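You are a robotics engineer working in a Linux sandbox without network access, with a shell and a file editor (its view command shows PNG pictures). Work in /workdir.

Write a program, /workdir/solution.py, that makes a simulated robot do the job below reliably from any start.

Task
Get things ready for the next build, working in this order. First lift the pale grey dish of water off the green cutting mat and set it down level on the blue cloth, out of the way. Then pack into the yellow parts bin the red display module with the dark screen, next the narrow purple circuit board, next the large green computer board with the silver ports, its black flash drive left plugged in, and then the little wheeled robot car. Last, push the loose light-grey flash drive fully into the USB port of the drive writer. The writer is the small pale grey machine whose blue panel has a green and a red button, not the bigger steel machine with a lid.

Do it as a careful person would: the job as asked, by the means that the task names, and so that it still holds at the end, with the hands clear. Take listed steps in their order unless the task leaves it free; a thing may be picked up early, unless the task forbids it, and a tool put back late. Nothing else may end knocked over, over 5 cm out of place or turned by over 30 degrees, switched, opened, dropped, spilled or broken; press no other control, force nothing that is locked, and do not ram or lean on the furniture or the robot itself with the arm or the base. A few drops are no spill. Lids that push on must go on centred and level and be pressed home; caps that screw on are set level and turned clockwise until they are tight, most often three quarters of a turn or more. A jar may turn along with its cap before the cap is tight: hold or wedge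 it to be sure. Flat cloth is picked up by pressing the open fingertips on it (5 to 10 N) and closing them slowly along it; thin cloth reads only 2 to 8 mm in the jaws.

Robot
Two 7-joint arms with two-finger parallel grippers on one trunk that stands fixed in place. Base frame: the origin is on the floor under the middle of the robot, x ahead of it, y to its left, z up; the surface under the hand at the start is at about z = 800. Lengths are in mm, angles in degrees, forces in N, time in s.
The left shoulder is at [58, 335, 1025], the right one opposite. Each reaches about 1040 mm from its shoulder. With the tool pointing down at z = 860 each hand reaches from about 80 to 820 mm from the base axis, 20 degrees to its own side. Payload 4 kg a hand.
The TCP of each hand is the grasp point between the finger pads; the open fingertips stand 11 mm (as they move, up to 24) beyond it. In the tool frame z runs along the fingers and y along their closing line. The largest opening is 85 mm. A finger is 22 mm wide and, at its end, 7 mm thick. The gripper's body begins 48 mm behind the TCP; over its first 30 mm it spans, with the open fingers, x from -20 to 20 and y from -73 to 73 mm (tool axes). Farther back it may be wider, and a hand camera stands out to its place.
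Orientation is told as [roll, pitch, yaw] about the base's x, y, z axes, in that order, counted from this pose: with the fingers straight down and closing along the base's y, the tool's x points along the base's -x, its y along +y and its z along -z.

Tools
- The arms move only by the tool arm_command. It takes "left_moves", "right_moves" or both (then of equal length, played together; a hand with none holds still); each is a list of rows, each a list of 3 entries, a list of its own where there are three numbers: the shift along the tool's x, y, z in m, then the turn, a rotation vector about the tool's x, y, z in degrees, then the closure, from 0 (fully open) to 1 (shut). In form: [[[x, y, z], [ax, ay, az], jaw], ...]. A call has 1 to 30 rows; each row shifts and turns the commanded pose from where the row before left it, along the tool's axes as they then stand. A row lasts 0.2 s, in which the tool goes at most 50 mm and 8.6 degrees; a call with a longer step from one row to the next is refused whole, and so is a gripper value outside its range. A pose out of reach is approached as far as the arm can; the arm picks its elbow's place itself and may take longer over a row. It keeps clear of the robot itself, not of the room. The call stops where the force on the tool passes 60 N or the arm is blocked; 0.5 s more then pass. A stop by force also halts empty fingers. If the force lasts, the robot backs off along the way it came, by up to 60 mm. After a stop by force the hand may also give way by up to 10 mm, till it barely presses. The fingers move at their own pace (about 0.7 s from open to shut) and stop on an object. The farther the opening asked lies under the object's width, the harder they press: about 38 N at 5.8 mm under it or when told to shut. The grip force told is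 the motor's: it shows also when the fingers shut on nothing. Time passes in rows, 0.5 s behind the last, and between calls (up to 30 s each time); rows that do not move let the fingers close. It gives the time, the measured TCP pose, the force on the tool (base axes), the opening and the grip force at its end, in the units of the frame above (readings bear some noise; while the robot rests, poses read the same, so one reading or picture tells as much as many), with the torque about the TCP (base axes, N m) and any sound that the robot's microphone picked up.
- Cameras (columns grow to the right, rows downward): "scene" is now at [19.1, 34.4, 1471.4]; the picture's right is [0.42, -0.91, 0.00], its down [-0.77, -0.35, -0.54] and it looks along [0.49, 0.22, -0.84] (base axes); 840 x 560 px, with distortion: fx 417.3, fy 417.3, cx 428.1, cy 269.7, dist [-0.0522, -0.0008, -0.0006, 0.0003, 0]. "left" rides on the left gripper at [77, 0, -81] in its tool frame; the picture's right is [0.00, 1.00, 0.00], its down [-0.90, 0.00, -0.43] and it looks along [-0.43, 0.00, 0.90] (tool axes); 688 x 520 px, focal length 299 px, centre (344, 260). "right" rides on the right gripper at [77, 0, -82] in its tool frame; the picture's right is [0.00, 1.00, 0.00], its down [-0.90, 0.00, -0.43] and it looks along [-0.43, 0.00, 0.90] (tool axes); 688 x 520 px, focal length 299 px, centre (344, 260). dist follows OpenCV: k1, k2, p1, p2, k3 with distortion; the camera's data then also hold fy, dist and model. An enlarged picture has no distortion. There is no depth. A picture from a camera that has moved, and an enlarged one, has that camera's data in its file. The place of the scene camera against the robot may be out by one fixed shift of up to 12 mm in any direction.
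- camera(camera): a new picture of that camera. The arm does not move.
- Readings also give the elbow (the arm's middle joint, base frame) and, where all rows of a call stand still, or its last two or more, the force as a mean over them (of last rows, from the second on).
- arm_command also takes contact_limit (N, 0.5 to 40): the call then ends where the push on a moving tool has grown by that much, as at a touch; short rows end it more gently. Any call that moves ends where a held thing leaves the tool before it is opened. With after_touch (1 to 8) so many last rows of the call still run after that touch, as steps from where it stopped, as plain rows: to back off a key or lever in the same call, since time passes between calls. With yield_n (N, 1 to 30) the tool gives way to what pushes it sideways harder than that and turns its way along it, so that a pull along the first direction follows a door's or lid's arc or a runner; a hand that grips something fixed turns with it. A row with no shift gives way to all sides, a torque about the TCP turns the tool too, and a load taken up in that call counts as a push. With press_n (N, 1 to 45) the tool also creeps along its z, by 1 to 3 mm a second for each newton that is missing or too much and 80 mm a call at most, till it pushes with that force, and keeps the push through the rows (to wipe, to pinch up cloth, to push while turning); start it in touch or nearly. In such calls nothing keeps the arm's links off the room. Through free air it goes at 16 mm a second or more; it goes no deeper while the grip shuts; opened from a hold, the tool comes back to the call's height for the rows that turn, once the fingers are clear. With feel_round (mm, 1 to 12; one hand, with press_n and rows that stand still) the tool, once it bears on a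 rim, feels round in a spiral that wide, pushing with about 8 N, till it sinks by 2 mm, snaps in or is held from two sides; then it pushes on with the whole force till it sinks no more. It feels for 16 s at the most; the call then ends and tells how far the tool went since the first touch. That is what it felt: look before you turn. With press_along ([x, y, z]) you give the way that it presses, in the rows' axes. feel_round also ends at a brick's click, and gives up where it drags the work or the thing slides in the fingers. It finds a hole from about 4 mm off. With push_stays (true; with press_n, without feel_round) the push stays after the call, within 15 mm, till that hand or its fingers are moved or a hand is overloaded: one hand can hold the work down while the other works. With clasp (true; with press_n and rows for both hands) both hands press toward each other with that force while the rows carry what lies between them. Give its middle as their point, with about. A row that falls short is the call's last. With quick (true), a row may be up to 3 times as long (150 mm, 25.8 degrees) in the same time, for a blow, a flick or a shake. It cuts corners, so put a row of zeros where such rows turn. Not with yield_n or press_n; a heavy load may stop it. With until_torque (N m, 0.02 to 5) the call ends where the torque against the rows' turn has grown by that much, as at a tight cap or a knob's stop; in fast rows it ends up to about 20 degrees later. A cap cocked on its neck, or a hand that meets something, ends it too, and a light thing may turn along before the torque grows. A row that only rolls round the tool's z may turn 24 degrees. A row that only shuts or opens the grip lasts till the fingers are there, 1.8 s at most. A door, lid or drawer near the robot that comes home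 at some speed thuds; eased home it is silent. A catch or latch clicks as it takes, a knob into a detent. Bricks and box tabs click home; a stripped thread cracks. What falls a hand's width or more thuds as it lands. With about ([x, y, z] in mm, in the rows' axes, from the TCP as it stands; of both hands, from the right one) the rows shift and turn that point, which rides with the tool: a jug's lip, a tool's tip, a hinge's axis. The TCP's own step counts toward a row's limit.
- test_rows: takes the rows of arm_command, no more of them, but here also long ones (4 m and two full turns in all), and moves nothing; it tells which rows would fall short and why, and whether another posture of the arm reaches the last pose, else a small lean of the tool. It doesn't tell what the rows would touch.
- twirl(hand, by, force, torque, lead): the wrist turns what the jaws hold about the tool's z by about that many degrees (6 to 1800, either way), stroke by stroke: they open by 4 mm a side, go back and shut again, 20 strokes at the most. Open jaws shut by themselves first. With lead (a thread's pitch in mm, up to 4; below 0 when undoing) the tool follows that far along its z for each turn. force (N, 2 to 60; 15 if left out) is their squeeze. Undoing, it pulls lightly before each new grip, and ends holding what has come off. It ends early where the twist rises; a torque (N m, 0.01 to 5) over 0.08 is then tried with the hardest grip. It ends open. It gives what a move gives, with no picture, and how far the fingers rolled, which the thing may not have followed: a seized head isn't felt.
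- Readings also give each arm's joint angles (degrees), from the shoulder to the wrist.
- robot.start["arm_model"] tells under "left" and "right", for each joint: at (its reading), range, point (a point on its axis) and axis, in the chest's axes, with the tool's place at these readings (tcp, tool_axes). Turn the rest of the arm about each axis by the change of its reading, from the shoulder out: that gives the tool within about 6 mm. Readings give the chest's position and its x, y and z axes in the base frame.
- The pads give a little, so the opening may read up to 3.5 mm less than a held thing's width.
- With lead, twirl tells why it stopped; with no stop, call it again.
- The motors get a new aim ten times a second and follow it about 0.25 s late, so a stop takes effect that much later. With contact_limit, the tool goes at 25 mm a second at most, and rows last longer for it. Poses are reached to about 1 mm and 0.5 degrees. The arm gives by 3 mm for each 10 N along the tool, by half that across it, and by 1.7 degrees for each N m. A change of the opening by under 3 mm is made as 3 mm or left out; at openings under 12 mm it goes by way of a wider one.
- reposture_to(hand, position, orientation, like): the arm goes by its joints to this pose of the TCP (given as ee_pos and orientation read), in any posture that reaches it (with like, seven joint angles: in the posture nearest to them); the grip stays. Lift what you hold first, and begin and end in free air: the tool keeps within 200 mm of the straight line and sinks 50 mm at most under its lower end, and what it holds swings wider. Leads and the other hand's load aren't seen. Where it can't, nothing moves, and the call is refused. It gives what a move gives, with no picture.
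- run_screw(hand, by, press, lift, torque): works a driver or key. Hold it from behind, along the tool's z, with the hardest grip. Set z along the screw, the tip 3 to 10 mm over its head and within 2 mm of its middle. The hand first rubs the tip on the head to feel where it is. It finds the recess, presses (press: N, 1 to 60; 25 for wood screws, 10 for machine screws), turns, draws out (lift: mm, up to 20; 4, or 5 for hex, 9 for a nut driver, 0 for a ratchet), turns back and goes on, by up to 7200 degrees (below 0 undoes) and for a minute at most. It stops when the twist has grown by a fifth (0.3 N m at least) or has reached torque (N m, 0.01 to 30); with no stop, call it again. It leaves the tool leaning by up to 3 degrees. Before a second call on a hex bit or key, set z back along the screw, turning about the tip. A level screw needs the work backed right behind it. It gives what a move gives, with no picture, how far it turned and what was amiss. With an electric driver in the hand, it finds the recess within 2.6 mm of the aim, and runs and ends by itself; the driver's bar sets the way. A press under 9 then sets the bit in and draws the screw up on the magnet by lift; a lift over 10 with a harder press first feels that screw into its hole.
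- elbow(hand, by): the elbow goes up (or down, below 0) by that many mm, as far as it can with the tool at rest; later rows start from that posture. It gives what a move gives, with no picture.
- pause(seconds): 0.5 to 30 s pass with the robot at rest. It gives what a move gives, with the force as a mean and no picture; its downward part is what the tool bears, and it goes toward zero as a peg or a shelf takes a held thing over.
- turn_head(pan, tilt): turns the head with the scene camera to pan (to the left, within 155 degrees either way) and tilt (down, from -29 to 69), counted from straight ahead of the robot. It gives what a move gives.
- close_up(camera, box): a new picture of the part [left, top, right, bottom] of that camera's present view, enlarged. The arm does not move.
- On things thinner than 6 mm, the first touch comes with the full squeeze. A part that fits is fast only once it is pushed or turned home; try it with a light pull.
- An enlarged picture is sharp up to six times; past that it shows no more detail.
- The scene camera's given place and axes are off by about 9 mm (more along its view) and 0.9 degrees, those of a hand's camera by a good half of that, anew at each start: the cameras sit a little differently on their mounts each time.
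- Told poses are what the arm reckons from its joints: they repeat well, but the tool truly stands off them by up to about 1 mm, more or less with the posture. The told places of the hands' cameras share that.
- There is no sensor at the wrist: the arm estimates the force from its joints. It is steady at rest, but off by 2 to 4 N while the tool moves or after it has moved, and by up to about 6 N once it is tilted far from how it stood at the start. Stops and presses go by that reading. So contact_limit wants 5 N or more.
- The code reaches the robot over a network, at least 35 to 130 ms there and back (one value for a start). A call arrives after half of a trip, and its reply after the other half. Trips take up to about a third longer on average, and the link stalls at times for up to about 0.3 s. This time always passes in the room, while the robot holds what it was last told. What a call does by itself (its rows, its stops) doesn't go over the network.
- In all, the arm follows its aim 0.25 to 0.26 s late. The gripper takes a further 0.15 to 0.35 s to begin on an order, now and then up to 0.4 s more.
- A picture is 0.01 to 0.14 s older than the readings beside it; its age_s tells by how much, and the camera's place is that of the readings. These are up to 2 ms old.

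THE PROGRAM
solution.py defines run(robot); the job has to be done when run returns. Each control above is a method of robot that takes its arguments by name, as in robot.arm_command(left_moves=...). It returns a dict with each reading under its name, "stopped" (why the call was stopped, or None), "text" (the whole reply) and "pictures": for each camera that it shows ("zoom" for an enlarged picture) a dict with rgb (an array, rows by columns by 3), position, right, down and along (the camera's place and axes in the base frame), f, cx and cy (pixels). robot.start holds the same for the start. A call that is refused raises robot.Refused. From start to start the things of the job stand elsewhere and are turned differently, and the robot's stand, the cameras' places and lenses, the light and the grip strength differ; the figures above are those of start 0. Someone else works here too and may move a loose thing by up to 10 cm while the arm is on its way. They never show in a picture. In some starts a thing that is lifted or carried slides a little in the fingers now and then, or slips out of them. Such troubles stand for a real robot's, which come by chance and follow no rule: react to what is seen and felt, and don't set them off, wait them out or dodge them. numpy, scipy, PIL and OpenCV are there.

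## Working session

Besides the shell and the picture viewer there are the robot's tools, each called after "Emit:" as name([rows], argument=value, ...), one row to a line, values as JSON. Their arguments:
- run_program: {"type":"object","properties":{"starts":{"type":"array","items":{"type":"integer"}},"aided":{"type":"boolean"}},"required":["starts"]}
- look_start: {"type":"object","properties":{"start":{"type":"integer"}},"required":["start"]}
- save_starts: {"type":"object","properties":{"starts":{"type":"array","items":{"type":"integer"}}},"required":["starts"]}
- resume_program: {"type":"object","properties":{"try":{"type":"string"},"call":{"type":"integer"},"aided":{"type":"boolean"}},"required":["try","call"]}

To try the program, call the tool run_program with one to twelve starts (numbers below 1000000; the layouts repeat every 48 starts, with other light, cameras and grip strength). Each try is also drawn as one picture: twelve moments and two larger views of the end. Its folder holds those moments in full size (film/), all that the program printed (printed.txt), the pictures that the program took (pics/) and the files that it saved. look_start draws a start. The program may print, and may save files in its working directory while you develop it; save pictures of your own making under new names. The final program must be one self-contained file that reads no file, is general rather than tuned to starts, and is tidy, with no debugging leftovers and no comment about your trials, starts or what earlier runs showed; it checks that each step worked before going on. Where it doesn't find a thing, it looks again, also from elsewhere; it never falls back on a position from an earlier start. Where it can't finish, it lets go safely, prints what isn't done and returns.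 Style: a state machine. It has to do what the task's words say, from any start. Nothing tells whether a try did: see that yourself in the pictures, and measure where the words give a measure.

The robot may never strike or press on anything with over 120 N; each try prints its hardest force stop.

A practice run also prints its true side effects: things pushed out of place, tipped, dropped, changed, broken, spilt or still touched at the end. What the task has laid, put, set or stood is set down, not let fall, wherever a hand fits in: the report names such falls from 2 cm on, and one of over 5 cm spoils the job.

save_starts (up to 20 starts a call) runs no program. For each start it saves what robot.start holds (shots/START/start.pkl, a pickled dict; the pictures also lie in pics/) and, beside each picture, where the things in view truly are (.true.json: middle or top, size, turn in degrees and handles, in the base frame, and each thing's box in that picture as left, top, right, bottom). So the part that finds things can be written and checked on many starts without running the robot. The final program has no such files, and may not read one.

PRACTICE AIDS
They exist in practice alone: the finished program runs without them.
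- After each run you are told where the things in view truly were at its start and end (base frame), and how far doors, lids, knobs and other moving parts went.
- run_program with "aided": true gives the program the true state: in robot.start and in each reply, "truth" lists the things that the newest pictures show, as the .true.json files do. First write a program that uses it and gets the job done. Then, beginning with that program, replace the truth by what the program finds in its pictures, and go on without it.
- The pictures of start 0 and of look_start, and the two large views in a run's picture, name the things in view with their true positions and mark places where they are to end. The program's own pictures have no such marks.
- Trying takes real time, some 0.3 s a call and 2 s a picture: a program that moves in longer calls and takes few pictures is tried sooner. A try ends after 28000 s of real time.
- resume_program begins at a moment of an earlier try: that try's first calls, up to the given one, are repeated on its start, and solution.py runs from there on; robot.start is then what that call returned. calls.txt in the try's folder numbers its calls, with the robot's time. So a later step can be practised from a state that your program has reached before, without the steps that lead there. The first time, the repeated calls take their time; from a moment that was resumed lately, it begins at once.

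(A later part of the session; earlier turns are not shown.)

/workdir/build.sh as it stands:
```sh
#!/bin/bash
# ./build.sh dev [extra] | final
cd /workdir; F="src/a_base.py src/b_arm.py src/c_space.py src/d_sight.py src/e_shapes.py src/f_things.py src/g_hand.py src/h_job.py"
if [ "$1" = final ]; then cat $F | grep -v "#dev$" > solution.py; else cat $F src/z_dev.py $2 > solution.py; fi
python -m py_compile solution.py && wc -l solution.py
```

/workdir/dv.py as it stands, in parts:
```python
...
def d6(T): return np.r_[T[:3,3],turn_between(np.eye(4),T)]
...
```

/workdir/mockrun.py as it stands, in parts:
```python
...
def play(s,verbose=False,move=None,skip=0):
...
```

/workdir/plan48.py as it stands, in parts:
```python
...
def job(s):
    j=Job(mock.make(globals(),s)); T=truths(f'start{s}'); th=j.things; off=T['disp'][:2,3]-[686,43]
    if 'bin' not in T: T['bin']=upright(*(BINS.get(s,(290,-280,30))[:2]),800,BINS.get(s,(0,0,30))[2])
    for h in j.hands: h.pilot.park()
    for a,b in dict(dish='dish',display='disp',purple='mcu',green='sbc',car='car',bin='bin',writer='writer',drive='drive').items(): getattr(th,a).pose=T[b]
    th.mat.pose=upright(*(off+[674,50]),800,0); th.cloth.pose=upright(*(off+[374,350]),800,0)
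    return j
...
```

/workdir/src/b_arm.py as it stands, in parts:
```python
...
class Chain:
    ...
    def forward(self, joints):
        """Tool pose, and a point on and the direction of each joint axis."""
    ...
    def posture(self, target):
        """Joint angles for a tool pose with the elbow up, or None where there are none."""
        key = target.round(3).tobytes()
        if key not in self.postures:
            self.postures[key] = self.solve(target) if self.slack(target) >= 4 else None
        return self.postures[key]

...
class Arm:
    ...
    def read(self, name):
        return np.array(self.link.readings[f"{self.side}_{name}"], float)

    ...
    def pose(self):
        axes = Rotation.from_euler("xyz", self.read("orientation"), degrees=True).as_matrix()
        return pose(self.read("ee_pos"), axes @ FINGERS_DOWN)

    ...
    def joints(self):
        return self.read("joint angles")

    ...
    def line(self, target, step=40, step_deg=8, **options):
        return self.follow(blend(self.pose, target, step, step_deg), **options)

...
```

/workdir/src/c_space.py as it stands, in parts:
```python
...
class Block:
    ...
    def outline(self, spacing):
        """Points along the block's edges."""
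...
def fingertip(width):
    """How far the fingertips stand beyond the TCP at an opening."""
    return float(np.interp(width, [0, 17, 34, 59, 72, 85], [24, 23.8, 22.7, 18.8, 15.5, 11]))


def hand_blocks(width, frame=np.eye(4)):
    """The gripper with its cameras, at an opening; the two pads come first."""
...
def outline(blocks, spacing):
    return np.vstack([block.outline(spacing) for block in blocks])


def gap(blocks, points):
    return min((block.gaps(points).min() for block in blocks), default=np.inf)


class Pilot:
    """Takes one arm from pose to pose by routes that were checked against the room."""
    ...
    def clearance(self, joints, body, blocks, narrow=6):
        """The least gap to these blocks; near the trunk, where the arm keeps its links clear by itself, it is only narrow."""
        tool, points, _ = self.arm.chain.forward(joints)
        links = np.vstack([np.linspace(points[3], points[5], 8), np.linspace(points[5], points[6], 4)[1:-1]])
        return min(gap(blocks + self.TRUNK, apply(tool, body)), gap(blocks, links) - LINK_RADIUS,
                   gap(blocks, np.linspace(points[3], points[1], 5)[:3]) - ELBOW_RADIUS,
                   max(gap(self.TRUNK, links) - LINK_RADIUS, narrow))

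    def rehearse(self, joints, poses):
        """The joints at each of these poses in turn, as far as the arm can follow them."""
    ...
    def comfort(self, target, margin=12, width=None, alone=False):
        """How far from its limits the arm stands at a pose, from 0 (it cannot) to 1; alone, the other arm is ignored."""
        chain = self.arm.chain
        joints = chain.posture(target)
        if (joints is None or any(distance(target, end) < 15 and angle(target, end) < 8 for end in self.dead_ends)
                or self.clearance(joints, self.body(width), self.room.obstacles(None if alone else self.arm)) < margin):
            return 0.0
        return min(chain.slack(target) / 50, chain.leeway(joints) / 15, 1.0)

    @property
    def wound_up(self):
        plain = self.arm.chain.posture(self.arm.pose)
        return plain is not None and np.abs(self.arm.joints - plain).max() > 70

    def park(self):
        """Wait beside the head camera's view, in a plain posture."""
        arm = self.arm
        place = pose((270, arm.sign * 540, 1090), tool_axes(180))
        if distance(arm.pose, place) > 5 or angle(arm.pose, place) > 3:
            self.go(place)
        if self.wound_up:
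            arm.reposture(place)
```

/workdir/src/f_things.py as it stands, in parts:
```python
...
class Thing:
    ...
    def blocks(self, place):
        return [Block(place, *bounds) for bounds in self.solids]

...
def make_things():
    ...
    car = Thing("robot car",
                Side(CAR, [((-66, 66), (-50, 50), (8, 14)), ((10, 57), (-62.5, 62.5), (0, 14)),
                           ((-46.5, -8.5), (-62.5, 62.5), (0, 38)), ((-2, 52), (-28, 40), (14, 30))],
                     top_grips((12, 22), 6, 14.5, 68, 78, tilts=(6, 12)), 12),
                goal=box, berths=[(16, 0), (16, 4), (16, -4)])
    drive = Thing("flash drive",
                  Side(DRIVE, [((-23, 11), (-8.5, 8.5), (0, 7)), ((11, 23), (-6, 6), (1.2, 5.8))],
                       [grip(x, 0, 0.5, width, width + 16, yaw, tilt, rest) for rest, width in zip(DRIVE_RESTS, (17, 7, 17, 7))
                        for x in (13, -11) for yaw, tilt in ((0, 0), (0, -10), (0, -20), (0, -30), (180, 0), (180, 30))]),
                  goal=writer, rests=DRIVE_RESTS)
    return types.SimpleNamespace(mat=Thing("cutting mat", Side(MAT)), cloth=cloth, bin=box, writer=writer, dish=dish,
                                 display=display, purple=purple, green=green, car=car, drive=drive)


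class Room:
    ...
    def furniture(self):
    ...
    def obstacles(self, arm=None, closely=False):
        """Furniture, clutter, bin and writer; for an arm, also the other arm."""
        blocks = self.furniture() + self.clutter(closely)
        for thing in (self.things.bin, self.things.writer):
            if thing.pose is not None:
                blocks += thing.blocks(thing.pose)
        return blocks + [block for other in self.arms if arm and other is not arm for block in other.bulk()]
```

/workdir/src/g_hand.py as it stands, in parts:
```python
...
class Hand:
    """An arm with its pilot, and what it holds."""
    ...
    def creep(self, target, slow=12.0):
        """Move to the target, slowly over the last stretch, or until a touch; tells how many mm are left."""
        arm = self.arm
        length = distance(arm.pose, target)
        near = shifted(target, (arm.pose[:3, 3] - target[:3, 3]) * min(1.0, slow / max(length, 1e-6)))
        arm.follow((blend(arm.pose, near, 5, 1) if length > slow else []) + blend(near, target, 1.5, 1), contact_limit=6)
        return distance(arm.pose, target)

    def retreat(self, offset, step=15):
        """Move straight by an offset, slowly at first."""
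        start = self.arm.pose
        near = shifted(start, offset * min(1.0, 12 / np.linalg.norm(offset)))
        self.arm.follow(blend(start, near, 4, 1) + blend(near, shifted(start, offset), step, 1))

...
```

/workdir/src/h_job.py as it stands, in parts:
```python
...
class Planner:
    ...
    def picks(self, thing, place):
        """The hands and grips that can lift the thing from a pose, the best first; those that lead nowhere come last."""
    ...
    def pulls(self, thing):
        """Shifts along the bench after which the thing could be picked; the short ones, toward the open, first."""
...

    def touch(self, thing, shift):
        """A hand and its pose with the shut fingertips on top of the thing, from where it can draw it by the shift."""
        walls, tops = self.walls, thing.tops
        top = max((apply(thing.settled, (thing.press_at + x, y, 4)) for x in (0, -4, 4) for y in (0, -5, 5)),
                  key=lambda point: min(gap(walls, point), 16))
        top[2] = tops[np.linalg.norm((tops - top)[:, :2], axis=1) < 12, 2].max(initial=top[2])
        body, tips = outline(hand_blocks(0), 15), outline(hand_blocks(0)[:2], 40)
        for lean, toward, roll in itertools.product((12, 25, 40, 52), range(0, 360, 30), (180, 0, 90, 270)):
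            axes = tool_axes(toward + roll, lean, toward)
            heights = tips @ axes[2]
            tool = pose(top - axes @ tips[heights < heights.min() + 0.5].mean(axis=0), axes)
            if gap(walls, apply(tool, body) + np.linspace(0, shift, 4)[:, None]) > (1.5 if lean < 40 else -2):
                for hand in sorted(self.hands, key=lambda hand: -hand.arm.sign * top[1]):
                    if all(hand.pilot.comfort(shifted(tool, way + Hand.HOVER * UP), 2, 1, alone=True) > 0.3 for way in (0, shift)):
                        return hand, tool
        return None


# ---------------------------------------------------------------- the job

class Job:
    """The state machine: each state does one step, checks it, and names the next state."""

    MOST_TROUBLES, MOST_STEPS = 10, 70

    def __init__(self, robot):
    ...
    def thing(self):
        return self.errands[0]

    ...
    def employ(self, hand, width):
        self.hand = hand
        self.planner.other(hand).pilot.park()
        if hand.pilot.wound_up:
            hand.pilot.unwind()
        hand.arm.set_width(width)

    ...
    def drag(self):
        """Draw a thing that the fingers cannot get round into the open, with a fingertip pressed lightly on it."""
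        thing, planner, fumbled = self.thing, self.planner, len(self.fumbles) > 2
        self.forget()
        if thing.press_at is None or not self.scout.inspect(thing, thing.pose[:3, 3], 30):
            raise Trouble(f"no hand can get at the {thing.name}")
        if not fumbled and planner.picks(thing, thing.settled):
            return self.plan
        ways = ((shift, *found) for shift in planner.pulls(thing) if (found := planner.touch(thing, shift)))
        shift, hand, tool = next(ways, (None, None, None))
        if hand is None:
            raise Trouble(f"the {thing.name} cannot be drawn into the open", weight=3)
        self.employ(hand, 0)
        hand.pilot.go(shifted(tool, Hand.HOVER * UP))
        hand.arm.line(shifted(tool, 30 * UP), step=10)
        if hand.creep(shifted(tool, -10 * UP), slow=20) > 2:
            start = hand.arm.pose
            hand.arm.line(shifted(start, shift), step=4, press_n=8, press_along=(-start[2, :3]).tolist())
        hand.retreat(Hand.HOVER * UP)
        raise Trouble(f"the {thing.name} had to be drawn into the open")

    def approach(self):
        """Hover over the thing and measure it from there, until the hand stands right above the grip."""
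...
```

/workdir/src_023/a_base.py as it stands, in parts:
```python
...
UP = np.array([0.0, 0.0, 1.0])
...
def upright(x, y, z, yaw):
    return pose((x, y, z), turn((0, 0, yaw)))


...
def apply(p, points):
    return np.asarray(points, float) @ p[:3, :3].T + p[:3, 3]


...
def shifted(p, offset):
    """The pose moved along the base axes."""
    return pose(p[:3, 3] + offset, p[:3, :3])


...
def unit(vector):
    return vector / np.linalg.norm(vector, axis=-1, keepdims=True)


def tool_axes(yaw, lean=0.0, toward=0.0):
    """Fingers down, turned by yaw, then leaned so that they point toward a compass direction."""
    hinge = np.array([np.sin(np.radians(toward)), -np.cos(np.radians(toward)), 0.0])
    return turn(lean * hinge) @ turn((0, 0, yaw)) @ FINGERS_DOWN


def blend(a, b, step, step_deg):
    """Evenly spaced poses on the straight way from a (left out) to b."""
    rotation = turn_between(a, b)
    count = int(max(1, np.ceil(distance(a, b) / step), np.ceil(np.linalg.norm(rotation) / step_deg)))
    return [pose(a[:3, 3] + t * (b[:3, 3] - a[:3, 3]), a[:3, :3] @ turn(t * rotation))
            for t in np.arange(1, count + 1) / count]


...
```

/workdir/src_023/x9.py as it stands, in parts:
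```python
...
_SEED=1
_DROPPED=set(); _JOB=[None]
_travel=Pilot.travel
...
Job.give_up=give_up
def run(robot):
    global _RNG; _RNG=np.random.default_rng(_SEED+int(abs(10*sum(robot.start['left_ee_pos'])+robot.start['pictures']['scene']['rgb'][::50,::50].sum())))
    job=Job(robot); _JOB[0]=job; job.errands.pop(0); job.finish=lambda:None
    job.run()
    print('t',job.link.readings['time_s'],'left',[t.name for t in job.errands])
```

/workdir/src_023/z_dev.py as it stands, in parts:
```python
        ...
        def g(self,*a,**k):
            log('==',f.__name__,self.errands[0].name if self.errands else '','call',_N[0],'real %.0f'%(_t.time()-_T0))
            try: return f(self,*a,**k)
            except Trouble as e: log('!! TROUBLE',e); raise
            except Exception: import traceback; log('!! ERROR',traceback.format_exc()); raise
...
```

```bash
cd /workdir; python - <<'E'
def sub(f,a,b):
    s=open(f).read(); assert s.count(a)==1,(f,a,s.count(a)); open(f,'w').write(s.replace(a,b))
J='src/h_job.py'
s=open(J).read(); a=s.index('    def touch(self'); b=s.index('# ---------------------------------------------------------------- the job')
open(J,'w').write(s[:a]+'''    def touch(self, thing, shift):
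        """A hand and its pose with the shut fingertips on top of the thing, or behind the slick drive, to move it by the shift."""
        walls, tops, own = self.walls, thing.tops, []
        if thing is self.things.drive:
            middle, own = tops.mean(axis=0), thing.blocks(thing.settled)
            point = middle + (((tops - middle) @ unit(shift)).min() - 10) * unit(shift)
            point[2] = tops[:, 2].min()
        else:
            point = max((apply(thing.settled, (thing.press_at + x, y, 4)) for x in (0, -4, 4) for y in (0, -5, 5)),
                        key=lambda point: min(gap(walls, point), 16))
            point[2] = tops[np.linalg.norm((tops - point)[:, :2], axis=1) < 12, 2].max(initial=point[2])
        body, tips = outline(hand_blocks(0), 15), outline(hand_blocks(0)[:2], 40)
        for lean, toward, roll in itertools.product((12, 25, 40, 52), range(0, 360, 30), (180, 0, 90, 270)):
            axes = tool_axes(toward + roll, lean, toward)
            heights = tips @ axes[2]
            tool = pose(point - axes @ tips[heights < heights.min() + 0.5].mean(axis=0), axes)
            if (gap(walls, apply(tool, body) + np.linspace(0, shift, 4)[:, None]) > (1.5 if lean < 40 else -2)
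                    and gap(own, apply(tool, body) + np.linspace(0, 30 * UP, 6)[:, None]) > 2):
                for hand in sorted(self.hands, key=lambda hand: -hand.arm.sign * point[1]):
                    if all(hand.pilot.comfort(shifted(tool, way + Hand.HOVER * UP), 2, 1, alone=True) > 0.3 for way in (0, shift)):
                        return hand, tool
        return None


'''+s[b:])
sub(J,'''"""Draw a thing that the fingers cannot get round into the open, with a fingertip pressed lightly on it."""''','''"""Slide a thing that the fingers cannot get round into the open, with the shut fingertips."""''')
sub(J,"""        if hand.creep(shifted(tool, -10 * UP), slow=20) > 2:
            start = hand.arm.pose
            hand.arm.line(shifted(start, shift), step=4, press_n=8, press_along=(-start[2, :3]).tolist())
""","""        if hand.creep(shifted(tool, -10 * UP), slow=20) > 2:
            if thing is self.things.drive:
                hand.retreat(2 * UP)
                hand.arm.line(shifted(hand.arm.pose, shift + 10 * unit(shift)), step=4, contact_limit=10)
            else:
                hand.arm.line(shifted(hand.arm.pose, shift), step=4, press_n=8, press_along=(-hand.arm.pose[2, :3]).tolist())
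""")
sub(J,"cannot be drawn into the open","cannot be slid into the open"); sub(J,"had to be drawn into the open","had to be slid into the open")
sub('src/f_things.py',"""                        for x in (13, -11) for yaw, tilt in ((0, 0), (0, -10), (0, -20), (0, -30), (180, 0), (180, 30))]),""",
"""                        for x in (13, -11)
                        for yaw, tilt in ((0, 0), (0, -10), (0, -20), (0, -30), (180, 0), (180, 30), (0, 22), (180, -22))]),""")
E
cat > t1.py <<'E'
exec(open('/workdir/plan48.py').read().split("if __name__")[0])
for s,d in ((34,(667.5,-264.5,801,-74.5)),(35,(734.8,29.6,803,-138)),(35,(750,19,803,-109)),(35,(760,60,803,0)),(35,(760,60,803,90))):
    j=job(s); P=j.planner; del j.errands[:5]; th=j.thing; th.pose=upright(*d); th.lifted=True; t0=time.time()
    o=P.picks(th,th.pose); print(s,[(round(float(sc),1),h.arm.side[0],float(apply(g.pose,(0,0,fingertip(g.width)))[0].round()),round(np.degrees(np.arcsin(g.pose[2,0])))) for sc,h,g in o[:5]],'%.0fs'%(time.time()-t0))
    if not o:
        for sh in itertools.islice(P.pulls(th),6):
            t=P.touch(th,sh); print('  pull',sh,t and (t[0].arm.side,d6(t[1])),'%.0fs'%(time.time()-t0))
            if t: break
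E
python t1.py & (timeout 400 python plan48.py $(seq 0 47) | sed 's/  */ /g; s/ room [0-9.]*//; s/ seat//' | cut -d'|' -f1,5,7 | paste -sd';' | fold -w 2000); wait
```

```text
34 [] 0s
  pull [ 0. 30.  0.] ('right', array([ 667.6 , -304.04,  826.76,  120.95, -120.95,   12.71])) 7s
35 [(7.1, 'l', 13.0, 22), (7.1, 'l', 13.0, -22), (-94.0, 'r', 13.0, 22), (-94.0, 'r', -11.0, 22), (-94.8, 'r', 13.0, -22)] 3s
35 [(-94.7, 'r', 13.0, 22), (-94.7, 'r', 13.0, -22), (-96.4, 'r', -11.0, 22), (-96.4, 'r', -11.0, -22)] 1s
35 [(9.4, 'l', 13.0, -30), (9.4, 'l', 13.0, 30), (9.4, 'l', 13.0, -20), (7.9, 'r', -11.0, -30), (7.9, 'r', -11.0, 30)] 5s
35 [] 0s
  pull [-30.   0.   0.] ('left', array([ 778.33,   60.62,  829.4 , -175.73,    0.  ,  -38.96])) 3s
 0 | l 34 14 16.9 | r 13 -30 11.5 >l x-15 l65 w17 7.0 9s; 1 | l 34 14 16.8 | r-11 -30 10.0 >l x 13 l90 w17 >r x-15 l65 w 7 7.0 9s; 2 | l 34 14 17.0 | r 13 -30 11.5 >l x-18 l51 w 7 7.0 8s; 3 | l 34 14 17.0 | r 13 -30 11.4 >l x-18 l51 w 7 7.0 11s; 4 | l 34 14 17.0 | r 13 -30 11.5 >l x-15 l65 w17 7.0 9s; 5 | l 34 14 16.9 | r 13 -20 11.5 >l x-15 l65 w17 7.0 10s; 6 | l 34 14 16.8 | r 13 -20 11.5 >l x-15 l65 w 7 7.0 10s; 7 | l 34 14 17.0 | r 13 -20 11.5 >l x-15 l65 w 7 7.0 10s; 8 | l 34 14 17.0 | r 13 -30 11.5 >l x-18 l51 w 7 7.0 9s; 9 | r 34 14 16.9 | r 13 -30 11.5 >l x-15 l65 w17 7.0 9s;10 | l 34 14 14.8 | r 13 -30 11.0 >l x-18 l51 w 7 6.5 10s;11 | l 34 14 17.0 | r 13 -30 11.5 >l x-15 l65 w17 7.0 8s;12 | l 34 14 17.0 | r 13 -30 11.5 >l x-18 l51 w 7 7.0 8s;13 | r 34 14 16.9 | r 13 30 11.5 >l x-15 l65 w17 7.0 7s;14 | l 34 14 17.0 | r-11 -20 9.9 >l x 13 l90 w17 >r x-15 l45 w 7 7.0 10s;15 | l 34 14 17.0 | r 13 -30 11.5 >l x-15 l65 w17 7.0 9s;16 | r 34 14 16.9 | r 13 -30 11.5 >l x-15 l65 w17 7.0 8s;17 | l 34 14 15.2 | r 13 -30 11.5 >l x-15 l65 w17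 7.0 9s;18 | l 34 14 17.0 | r-11 -30 7.0 >l x 13 l90 w17 >r x-18 l51 w 7 4.1 8s;19 | l 34 14 17.0 | r 13 -30 10.6 >l x-15 l45 w17 6.1 9s;20 | l 34 14 16.9 | r 13 -20 10.8 >l x-15 l65 w 7 7.0 10s;21 | l 34 14 16.9 | r 13 -30 11.5 >l x-15 l65 w17 7.0 9s;22 | l 34 14 17.0 | r 13 -30 11.5 >l x-15 l65 w17 7.0 8s;23 | l 34 14 17.0 | r 13 -30 11.4 >l x-18 l51 w 7 6.9 9s;24 | l 34 14 15.2 | r 13 -30 11.5 >l x-15 l65 w17 7.0 9s;25 | l 34 14 16.9 | r 13 30 11.5 >l x-18 l51 w 7 7.0 7s;26 | l 34 14 16.1 | r 13 -30 11.4 >l x-18 l51 w 7 7.0 10s;27 | l 34 14 15.2 | r 13 -30 11.5 >l x-15 l65 w17 7.0 10s;28 | l 34 14 17.0 | r-11 -30 9.8 >l x 13 l90 w17 >r x-15 l72 w 7 6.8 11s;29 | l 34 14 16.0 | r-11 -30 10.0 >l x 13 l90 w17 >r x-15 l65 w 7 7.0 10s;30 | l 34 14 16.8 | r 13 -30 11.5 >l x-15 l65 w17 7.0 10s;31 | l 34 14 17.0 | r 13 -30 11.5 >l x-18 l51 w 7 7.0 12s;32 | l 34 14 17.0 | r 13 -20 11.0 >l x-15 l65 w 7 6.5 10s;33 | l 34 14 16.9 | r 13 -30 1
1.5 >l x-15 l65 w17 7.0 10s;34 | l 34 14 15.9 | r-11 -20 8.7 >l x 13 l90 w17 >r x-15 l45 w17 5.7 10s;35 | r 34 14 16.9 | r-11 -30 7.9 >l x 13 l90 w17 >r x-18 l51 w17 4.9 10s;36 | r 34 14 16.9 | r 13 -20 11.5 >l x-15 l65 w 7 7.0 12s;37 | l 34 14 17.0 | r-11 -30 9.9 >l x 13 l90 w17 >r x-15 l45 w 7 7.0 12s;38 | l 34 14 17.0 | r 13 -30 10.9 >l x-18 l51 w 7 6.4 11s;39 | l 34 14 17.0 | r-11 -20 9.9 >l x 13 l90 w17 >r x-15 l45 w 7 7.0 12s
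```

```bash
cd /workdir; nproc; FLY=215 SKIP=1 ./mr
```

```text
2
0 ho 1 17s ;1 ho 2 20s de:pur n18 top150 x281 d386 | ai:fla n27 top230 x500 d325 b172 | ;2 ho 1 17s ;3 ho 1 22s ;4 ho 1 20s de:pur n21 top150 x295 d402 | ;5 ho 1 24s U l hand_over | ai:fla n27 top240 x536 d299 b145 | U l align | al:fla n8 top257 x720 d349 b398 | al:fla n47 top230 x415 d41 b324 | ;6 ho 1 22s de:pur n18 top150 x299 d398 | ha:fla n44 top230 x550 d348 b227 | ai:fla n24 top232 x550 d348 b234 | ;7 ho 1 21s ;8 ho 1 20s ;9 ho 1 22s ha:fla n62 top240 x486 d348 b88 | ;10 ho 1 21s ;11 ho 1 19s ;12 ho 1 18s de:dis n22 top151 x286 d317 | ;13 ho 1 17s ;14 ho 2 20s ;15 ho 1 20s de:pur n18 top150 x297 d400 | ai:fla n37 top290 x393 d218 b141 | ;16 ho 1 18s ;17 ho 1 21s ha:fla n60 top280 x569 d376 b152 | ;18 ho 2 21s U r hand_over | ha:fla n10 top231 x405 d490 b6 | ha:fla n32 top240 x302 d364 b-50 | ;19 ho 1 18s ;20 ho 1 20s ai:fla n32 top232 x548 d348 b139 | ;21 ho 1 19s ;22 ho 1 19s ;23 ho 1 24s ;24 ho 1 20s ;25 ho 1 16s ;26 ho 1 20s ha:fla n45 top230 x600 d376 b224 | ;27 ho 1 19s ;28 ho 2 18s de:dis n22 top151 x297 d315 | ai:fla n28 top240 x483 d348 b83 | ;29 ho 2 17s ;30 ho 1 17s ai:fla n38 top280 x387 d222 b151 | ;31 ho 1 19s ;32 ho 1 16s ;33 ho 1 18s ;34 ho 2 17s ;35 ho 2 24s U r hand_over | ha:fla n10 top231 x405 d490 b-50 | ha:fla n32 top240 x302 d364 b-50 | U r hand_over | ai:fla n41 top589 x537 d364 b70 | ;36 ho 1 20s de:dis n22 top181 x292 d379 | ha:fla n44 top230 x550 d348 b236 | ;37 ho 2 22s U r hand_over | ha:fla n11 top231 x547 d614 b59 | ha:fla n32 top240 x352 d393 b-50 | ;38 ho 1 19s de:pur n18 top150 x286 d396 | ;39 ho 2 19s ;40 ho 1 21s ;41 ho 1 18s ;42 ho 1 16s ;43 ho 1 21s ha:fla n46 top230 x600 d376 b215 | ;44 ho 1 20s de:pur n20 top150 x282 d402 | ai:fla n37 top286 x393 d218 b176 |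 ;45 ho 1 23s ;46 ho 1 20s de:pur n18 top150 x270 d394 | ;47 ho 1 18s 
```

```bash
cd /workdir; cat > t2.py <<'E'
exec(open('/workdir/mockrun.py').read().split("if __name__=='__main__':\n    import os")[0])
_r=Pilot.route
def route(self,goal,*a):
    w=_r(self,goal,*a)
    if w is None:
        body,blocks=self.body(),self.room.obstacles(self.arm); f=self.arm.chain.posture(goal)
        print('   NOROUTE',self.arm.side,'from',d6(self.arm.pose).round(),self.arm.joints.round(),'to',d6(goal).round(),None if f is None else f.round())
        qs=list(self.rehearse(self.arm.joints,blend(self.arm.pose,goal,30,6))); 
        print('      direct',len(qs),len(blend(self.arm.pose,goal,30,6)),[round(self.clearance(q,body,blocks)) for q in qs][::2],qs[-1].round() if qs else '', 'furn',[round(self.clearance(q,body,self.room.furniture())) for q in qs][::3],'elbow',self.arm.chain.forward(qs[-1])[1][3].round() if qs else '')
    return w
Pilot.route=route
for s in map(int,sys.argv[1:]): play(s,skip=5)
E
python t2.py 5 18 35 37 2>&1 | cut -c1-260
```

```text
5 rows 387 rep 0 ho 1 relay 0 11s vh d219 y0.85 n0.50 s0.81 | va d284 y0.73 n0.48 s0.54 p1.00
18 rows 440 rep 1 ho 2 relay 0 11s vh d219 y0.88 n0.43 s0.85 | vh d222 y0.59 n0.37 s0.56 | va d283 y0.83 n0.83 s0.65 p1.00
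35 rows 467 rep 1 ho 2 relay 0 11s vh d219 y0.88 n0.43 s0.85 | vh d223 y0.72 n0.65 s0.62 | va d357 y0.74 n0.45 s0.58 p1.00
   NOROUTE right from [ 678. -237.  898.  -26.  148.    7.] [  32.   39.   43.   98.  -66.   38. -113.] to [ 569.   18.  991.  -57. -110.  -99.] [-34.  81. -81. 103.  -6.  11. 137.]
      direct 18 19 [29, 36, 44, 52, 60, 70, 80, 91, 90] [  18.   46.   21.  103. -101.   83. -166.] furn [37, 79, 102, 117, 144, 154] elbow [ 349. -240. 1317.]
   NOROUTE right from [ 678. -237.  898.  -26.  148.    7.] [  32.   39.   43.   98.  -66.   38. -113.] to [ 475. -247. 1057.  -26.  148.    7.] [   8.   -3.    2.  115.  -11.   39. -159.]
      direct 8 9 [38, 70, 55, 71] [  75.    0.   71.  116.  -14.   36. -155.] furn [38, 69, 71] elbow [  71. -325. 1445.]
37 rows 450 rep 2 ho 2 relay 0 17s unwind r hand_over:flash | vh d219 y0.79 n0.49 s0.88 | vh d223 y0.50 n0.42 s0.67 | va d282 y0.87 n0.87 s0.62 p1.00
```

```bash
cd /workdir; grep -h " rep [lr] 0" runs/02[023]_start*/log.txt | sed 's/.* rep //; s/ F .* Q/ Q/' | head -12; python - <<'E'
def sub(f,a,b):
    s=open(f).read(); assert s.count(a)==1,(f,a,s.count(a)); open(f,'w').write(s.replace(a,b))
sub('src/c_space.py','''    @property
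    def wound_up(self):
        plain = self.arm.chain.posture(self.arm.pose)
        return plain is not None and np.abs(self.arm.joints - plain).max() > 70
''','''    @property
    def winding(self):
        """By how many degrees the joints differ from the plainest posture for the tool's pose."""
        plain = self.arm.chain.posture(self.arm.pose)
        return 0 if plain is None else np.abs(self.arm.joints - plain).max()
''')
sub('src/c_space.py',"        if self.wound_up:\n","        if self.winding > 35:\n")
sub('src/h_job.py',"        if hand.pilot.wound_up:\n","        if hand.pilot.winding > 70:\n")
E
grep -n "wound_up" src/*.py *.py; (FLY=215 SKIP=1 python mockrun.py 5 18 15 30 & FLY=215 SKIP=1 python mockrun.py 35 37 44 17; wait) | sed 's/v[ha] d[^|]*|*//g' | cut -c1-220
```

```text
l 0  P 329.6 299.6 1050.5 O 0.1 0.0 179.9 Q 1 -4 -4 110 -0 74 -5 
l 0  P 330.0 299.9 1050.1 O -0.2 -0.1 179.9 Q 0 -4 -5 110 -0 74 -6 
l 0  P 329.4 300.2 1050.5 O -0.2 0.0 -179.9 Q -0 -4 -6 110 -0 74 -6 
r 0  P 270.2 -539.6 1090.0 O 0.0 -0.1 -180.0 Q -43 -2 2 100 0 82 45 
l 0  P 269.6 538.5 1080.6 O -0.4 -3.0 -180.0 Q -59 0 -16 100 2 82 42 STOP ight hand): the held thing left the tool; the commanded pose is n
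l 0  P 329.8 300.3 1050.8 O 0.1 -0.2 180.0 Q -3 -4 -8 110 -1 75 -5 
l 0  P 270.3 539.5 1089.8 O -0.2 -0.2 179.9 Q -28 -2 17 101 1 82 44 
l 0  P 270.1 540.0 1090.1 O -0.2 -0.1 179.9 Q -36 -2 9 101 1 82 45 
r 0  P 330.1 -300.1 1050.4 O 0.1 0.0 -179.9 Q 2 -4 -3 110 -0 74 -6 
l 0  P 330.6 300.5 1050.3 O 0.1 0.3 -180.0 Q 0 -4 -5 110 -0 74 -5 
l 0  P 269.8 539.5 1089.6 O -0.1 0.0 179.9 Q -27 -3 18 101 1 82 44 
r 0  P 330.2 -299.9 1050.3 O 0.2 0.0 179.8 Q 8 -4 1 110 0 74 -7 
solution.py:641:    def wound_up(self):
solution.py:651:        if self.wound_up:
solution.py:1864:        if hand.pilot.wound_up:
5 rows 1069 rep 2 ho 1 relay 0 21s  ai:fla n27 top240 x536 d299 b145 | 
35 rows 1217 rep 4 ho 2 relay 0 27s unwind r hand_over:flash | ha:fla n10 top231 x405 d490 b-50 | ha:fla n32 top240 x302 d364 b-50 |   unwind r hand_over:flash | ai:fla n41 top589 x537 d364 b70 | 
18 rows 1168 rep 6 ho 2 relay 0 22s unwind r hand_over:flash | ha:fla n10 top231 x405 d490 b6 | ha:fla n32 top240 x302 d364 b-50 |   
37 rows 1139 rep 3 ho 2 relay 0 21s   
15 rows 1074 rep 2 ho 1 relay 0 18s de:pur n18 top150 x297 d400 |  
44 rows 1078 rep 4 ho 1 relay 0 16s de:pur n20 top150 x282 d402 |  
30 rows 1074 rep 2 ho 1 relay 0 17s  
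17 rows 1083 rep 1 ho 1 relay 0 19s  
```

```bash
cd /workdir; python - <<'E'
s=open('src/x9.py').read()
s=s.replace("_DROPPED=set()","_DROPPED={'display module'}").replace("_SEED=1","_SEED=2")
s=s.replace("def run(robot):","""_adv=Job.advance
def advance(self):
    if self.thing is self.things.purple: del self.errands[1:3]
    return _adv(self)
Job.advance=advance
_rec=Job.recover
def recover(self):
    if self.link.readings['time_s']>_CAP[0]: self.troubles=99
    return _rec(self)
Job.recover=recover
_beg=Job.begin_errand; _CAP=[1e9]
def begin(self): _beg(self); _CAP[0]=self.link.readings['time_s']+(450 if self.surveyed else 600)
Job.begin_errand=begin
def run(robot):""")
open('src/x9.py','w').write(s)
E
./build.sh dev src/x9.py; ONLY=1 ./mr | sed 's/dish //g; s/gaps //g' | grep -o '![^;]*\|LOOP[^;]*\|short[^;]*' | head
```

```text
2326 solution.py
```

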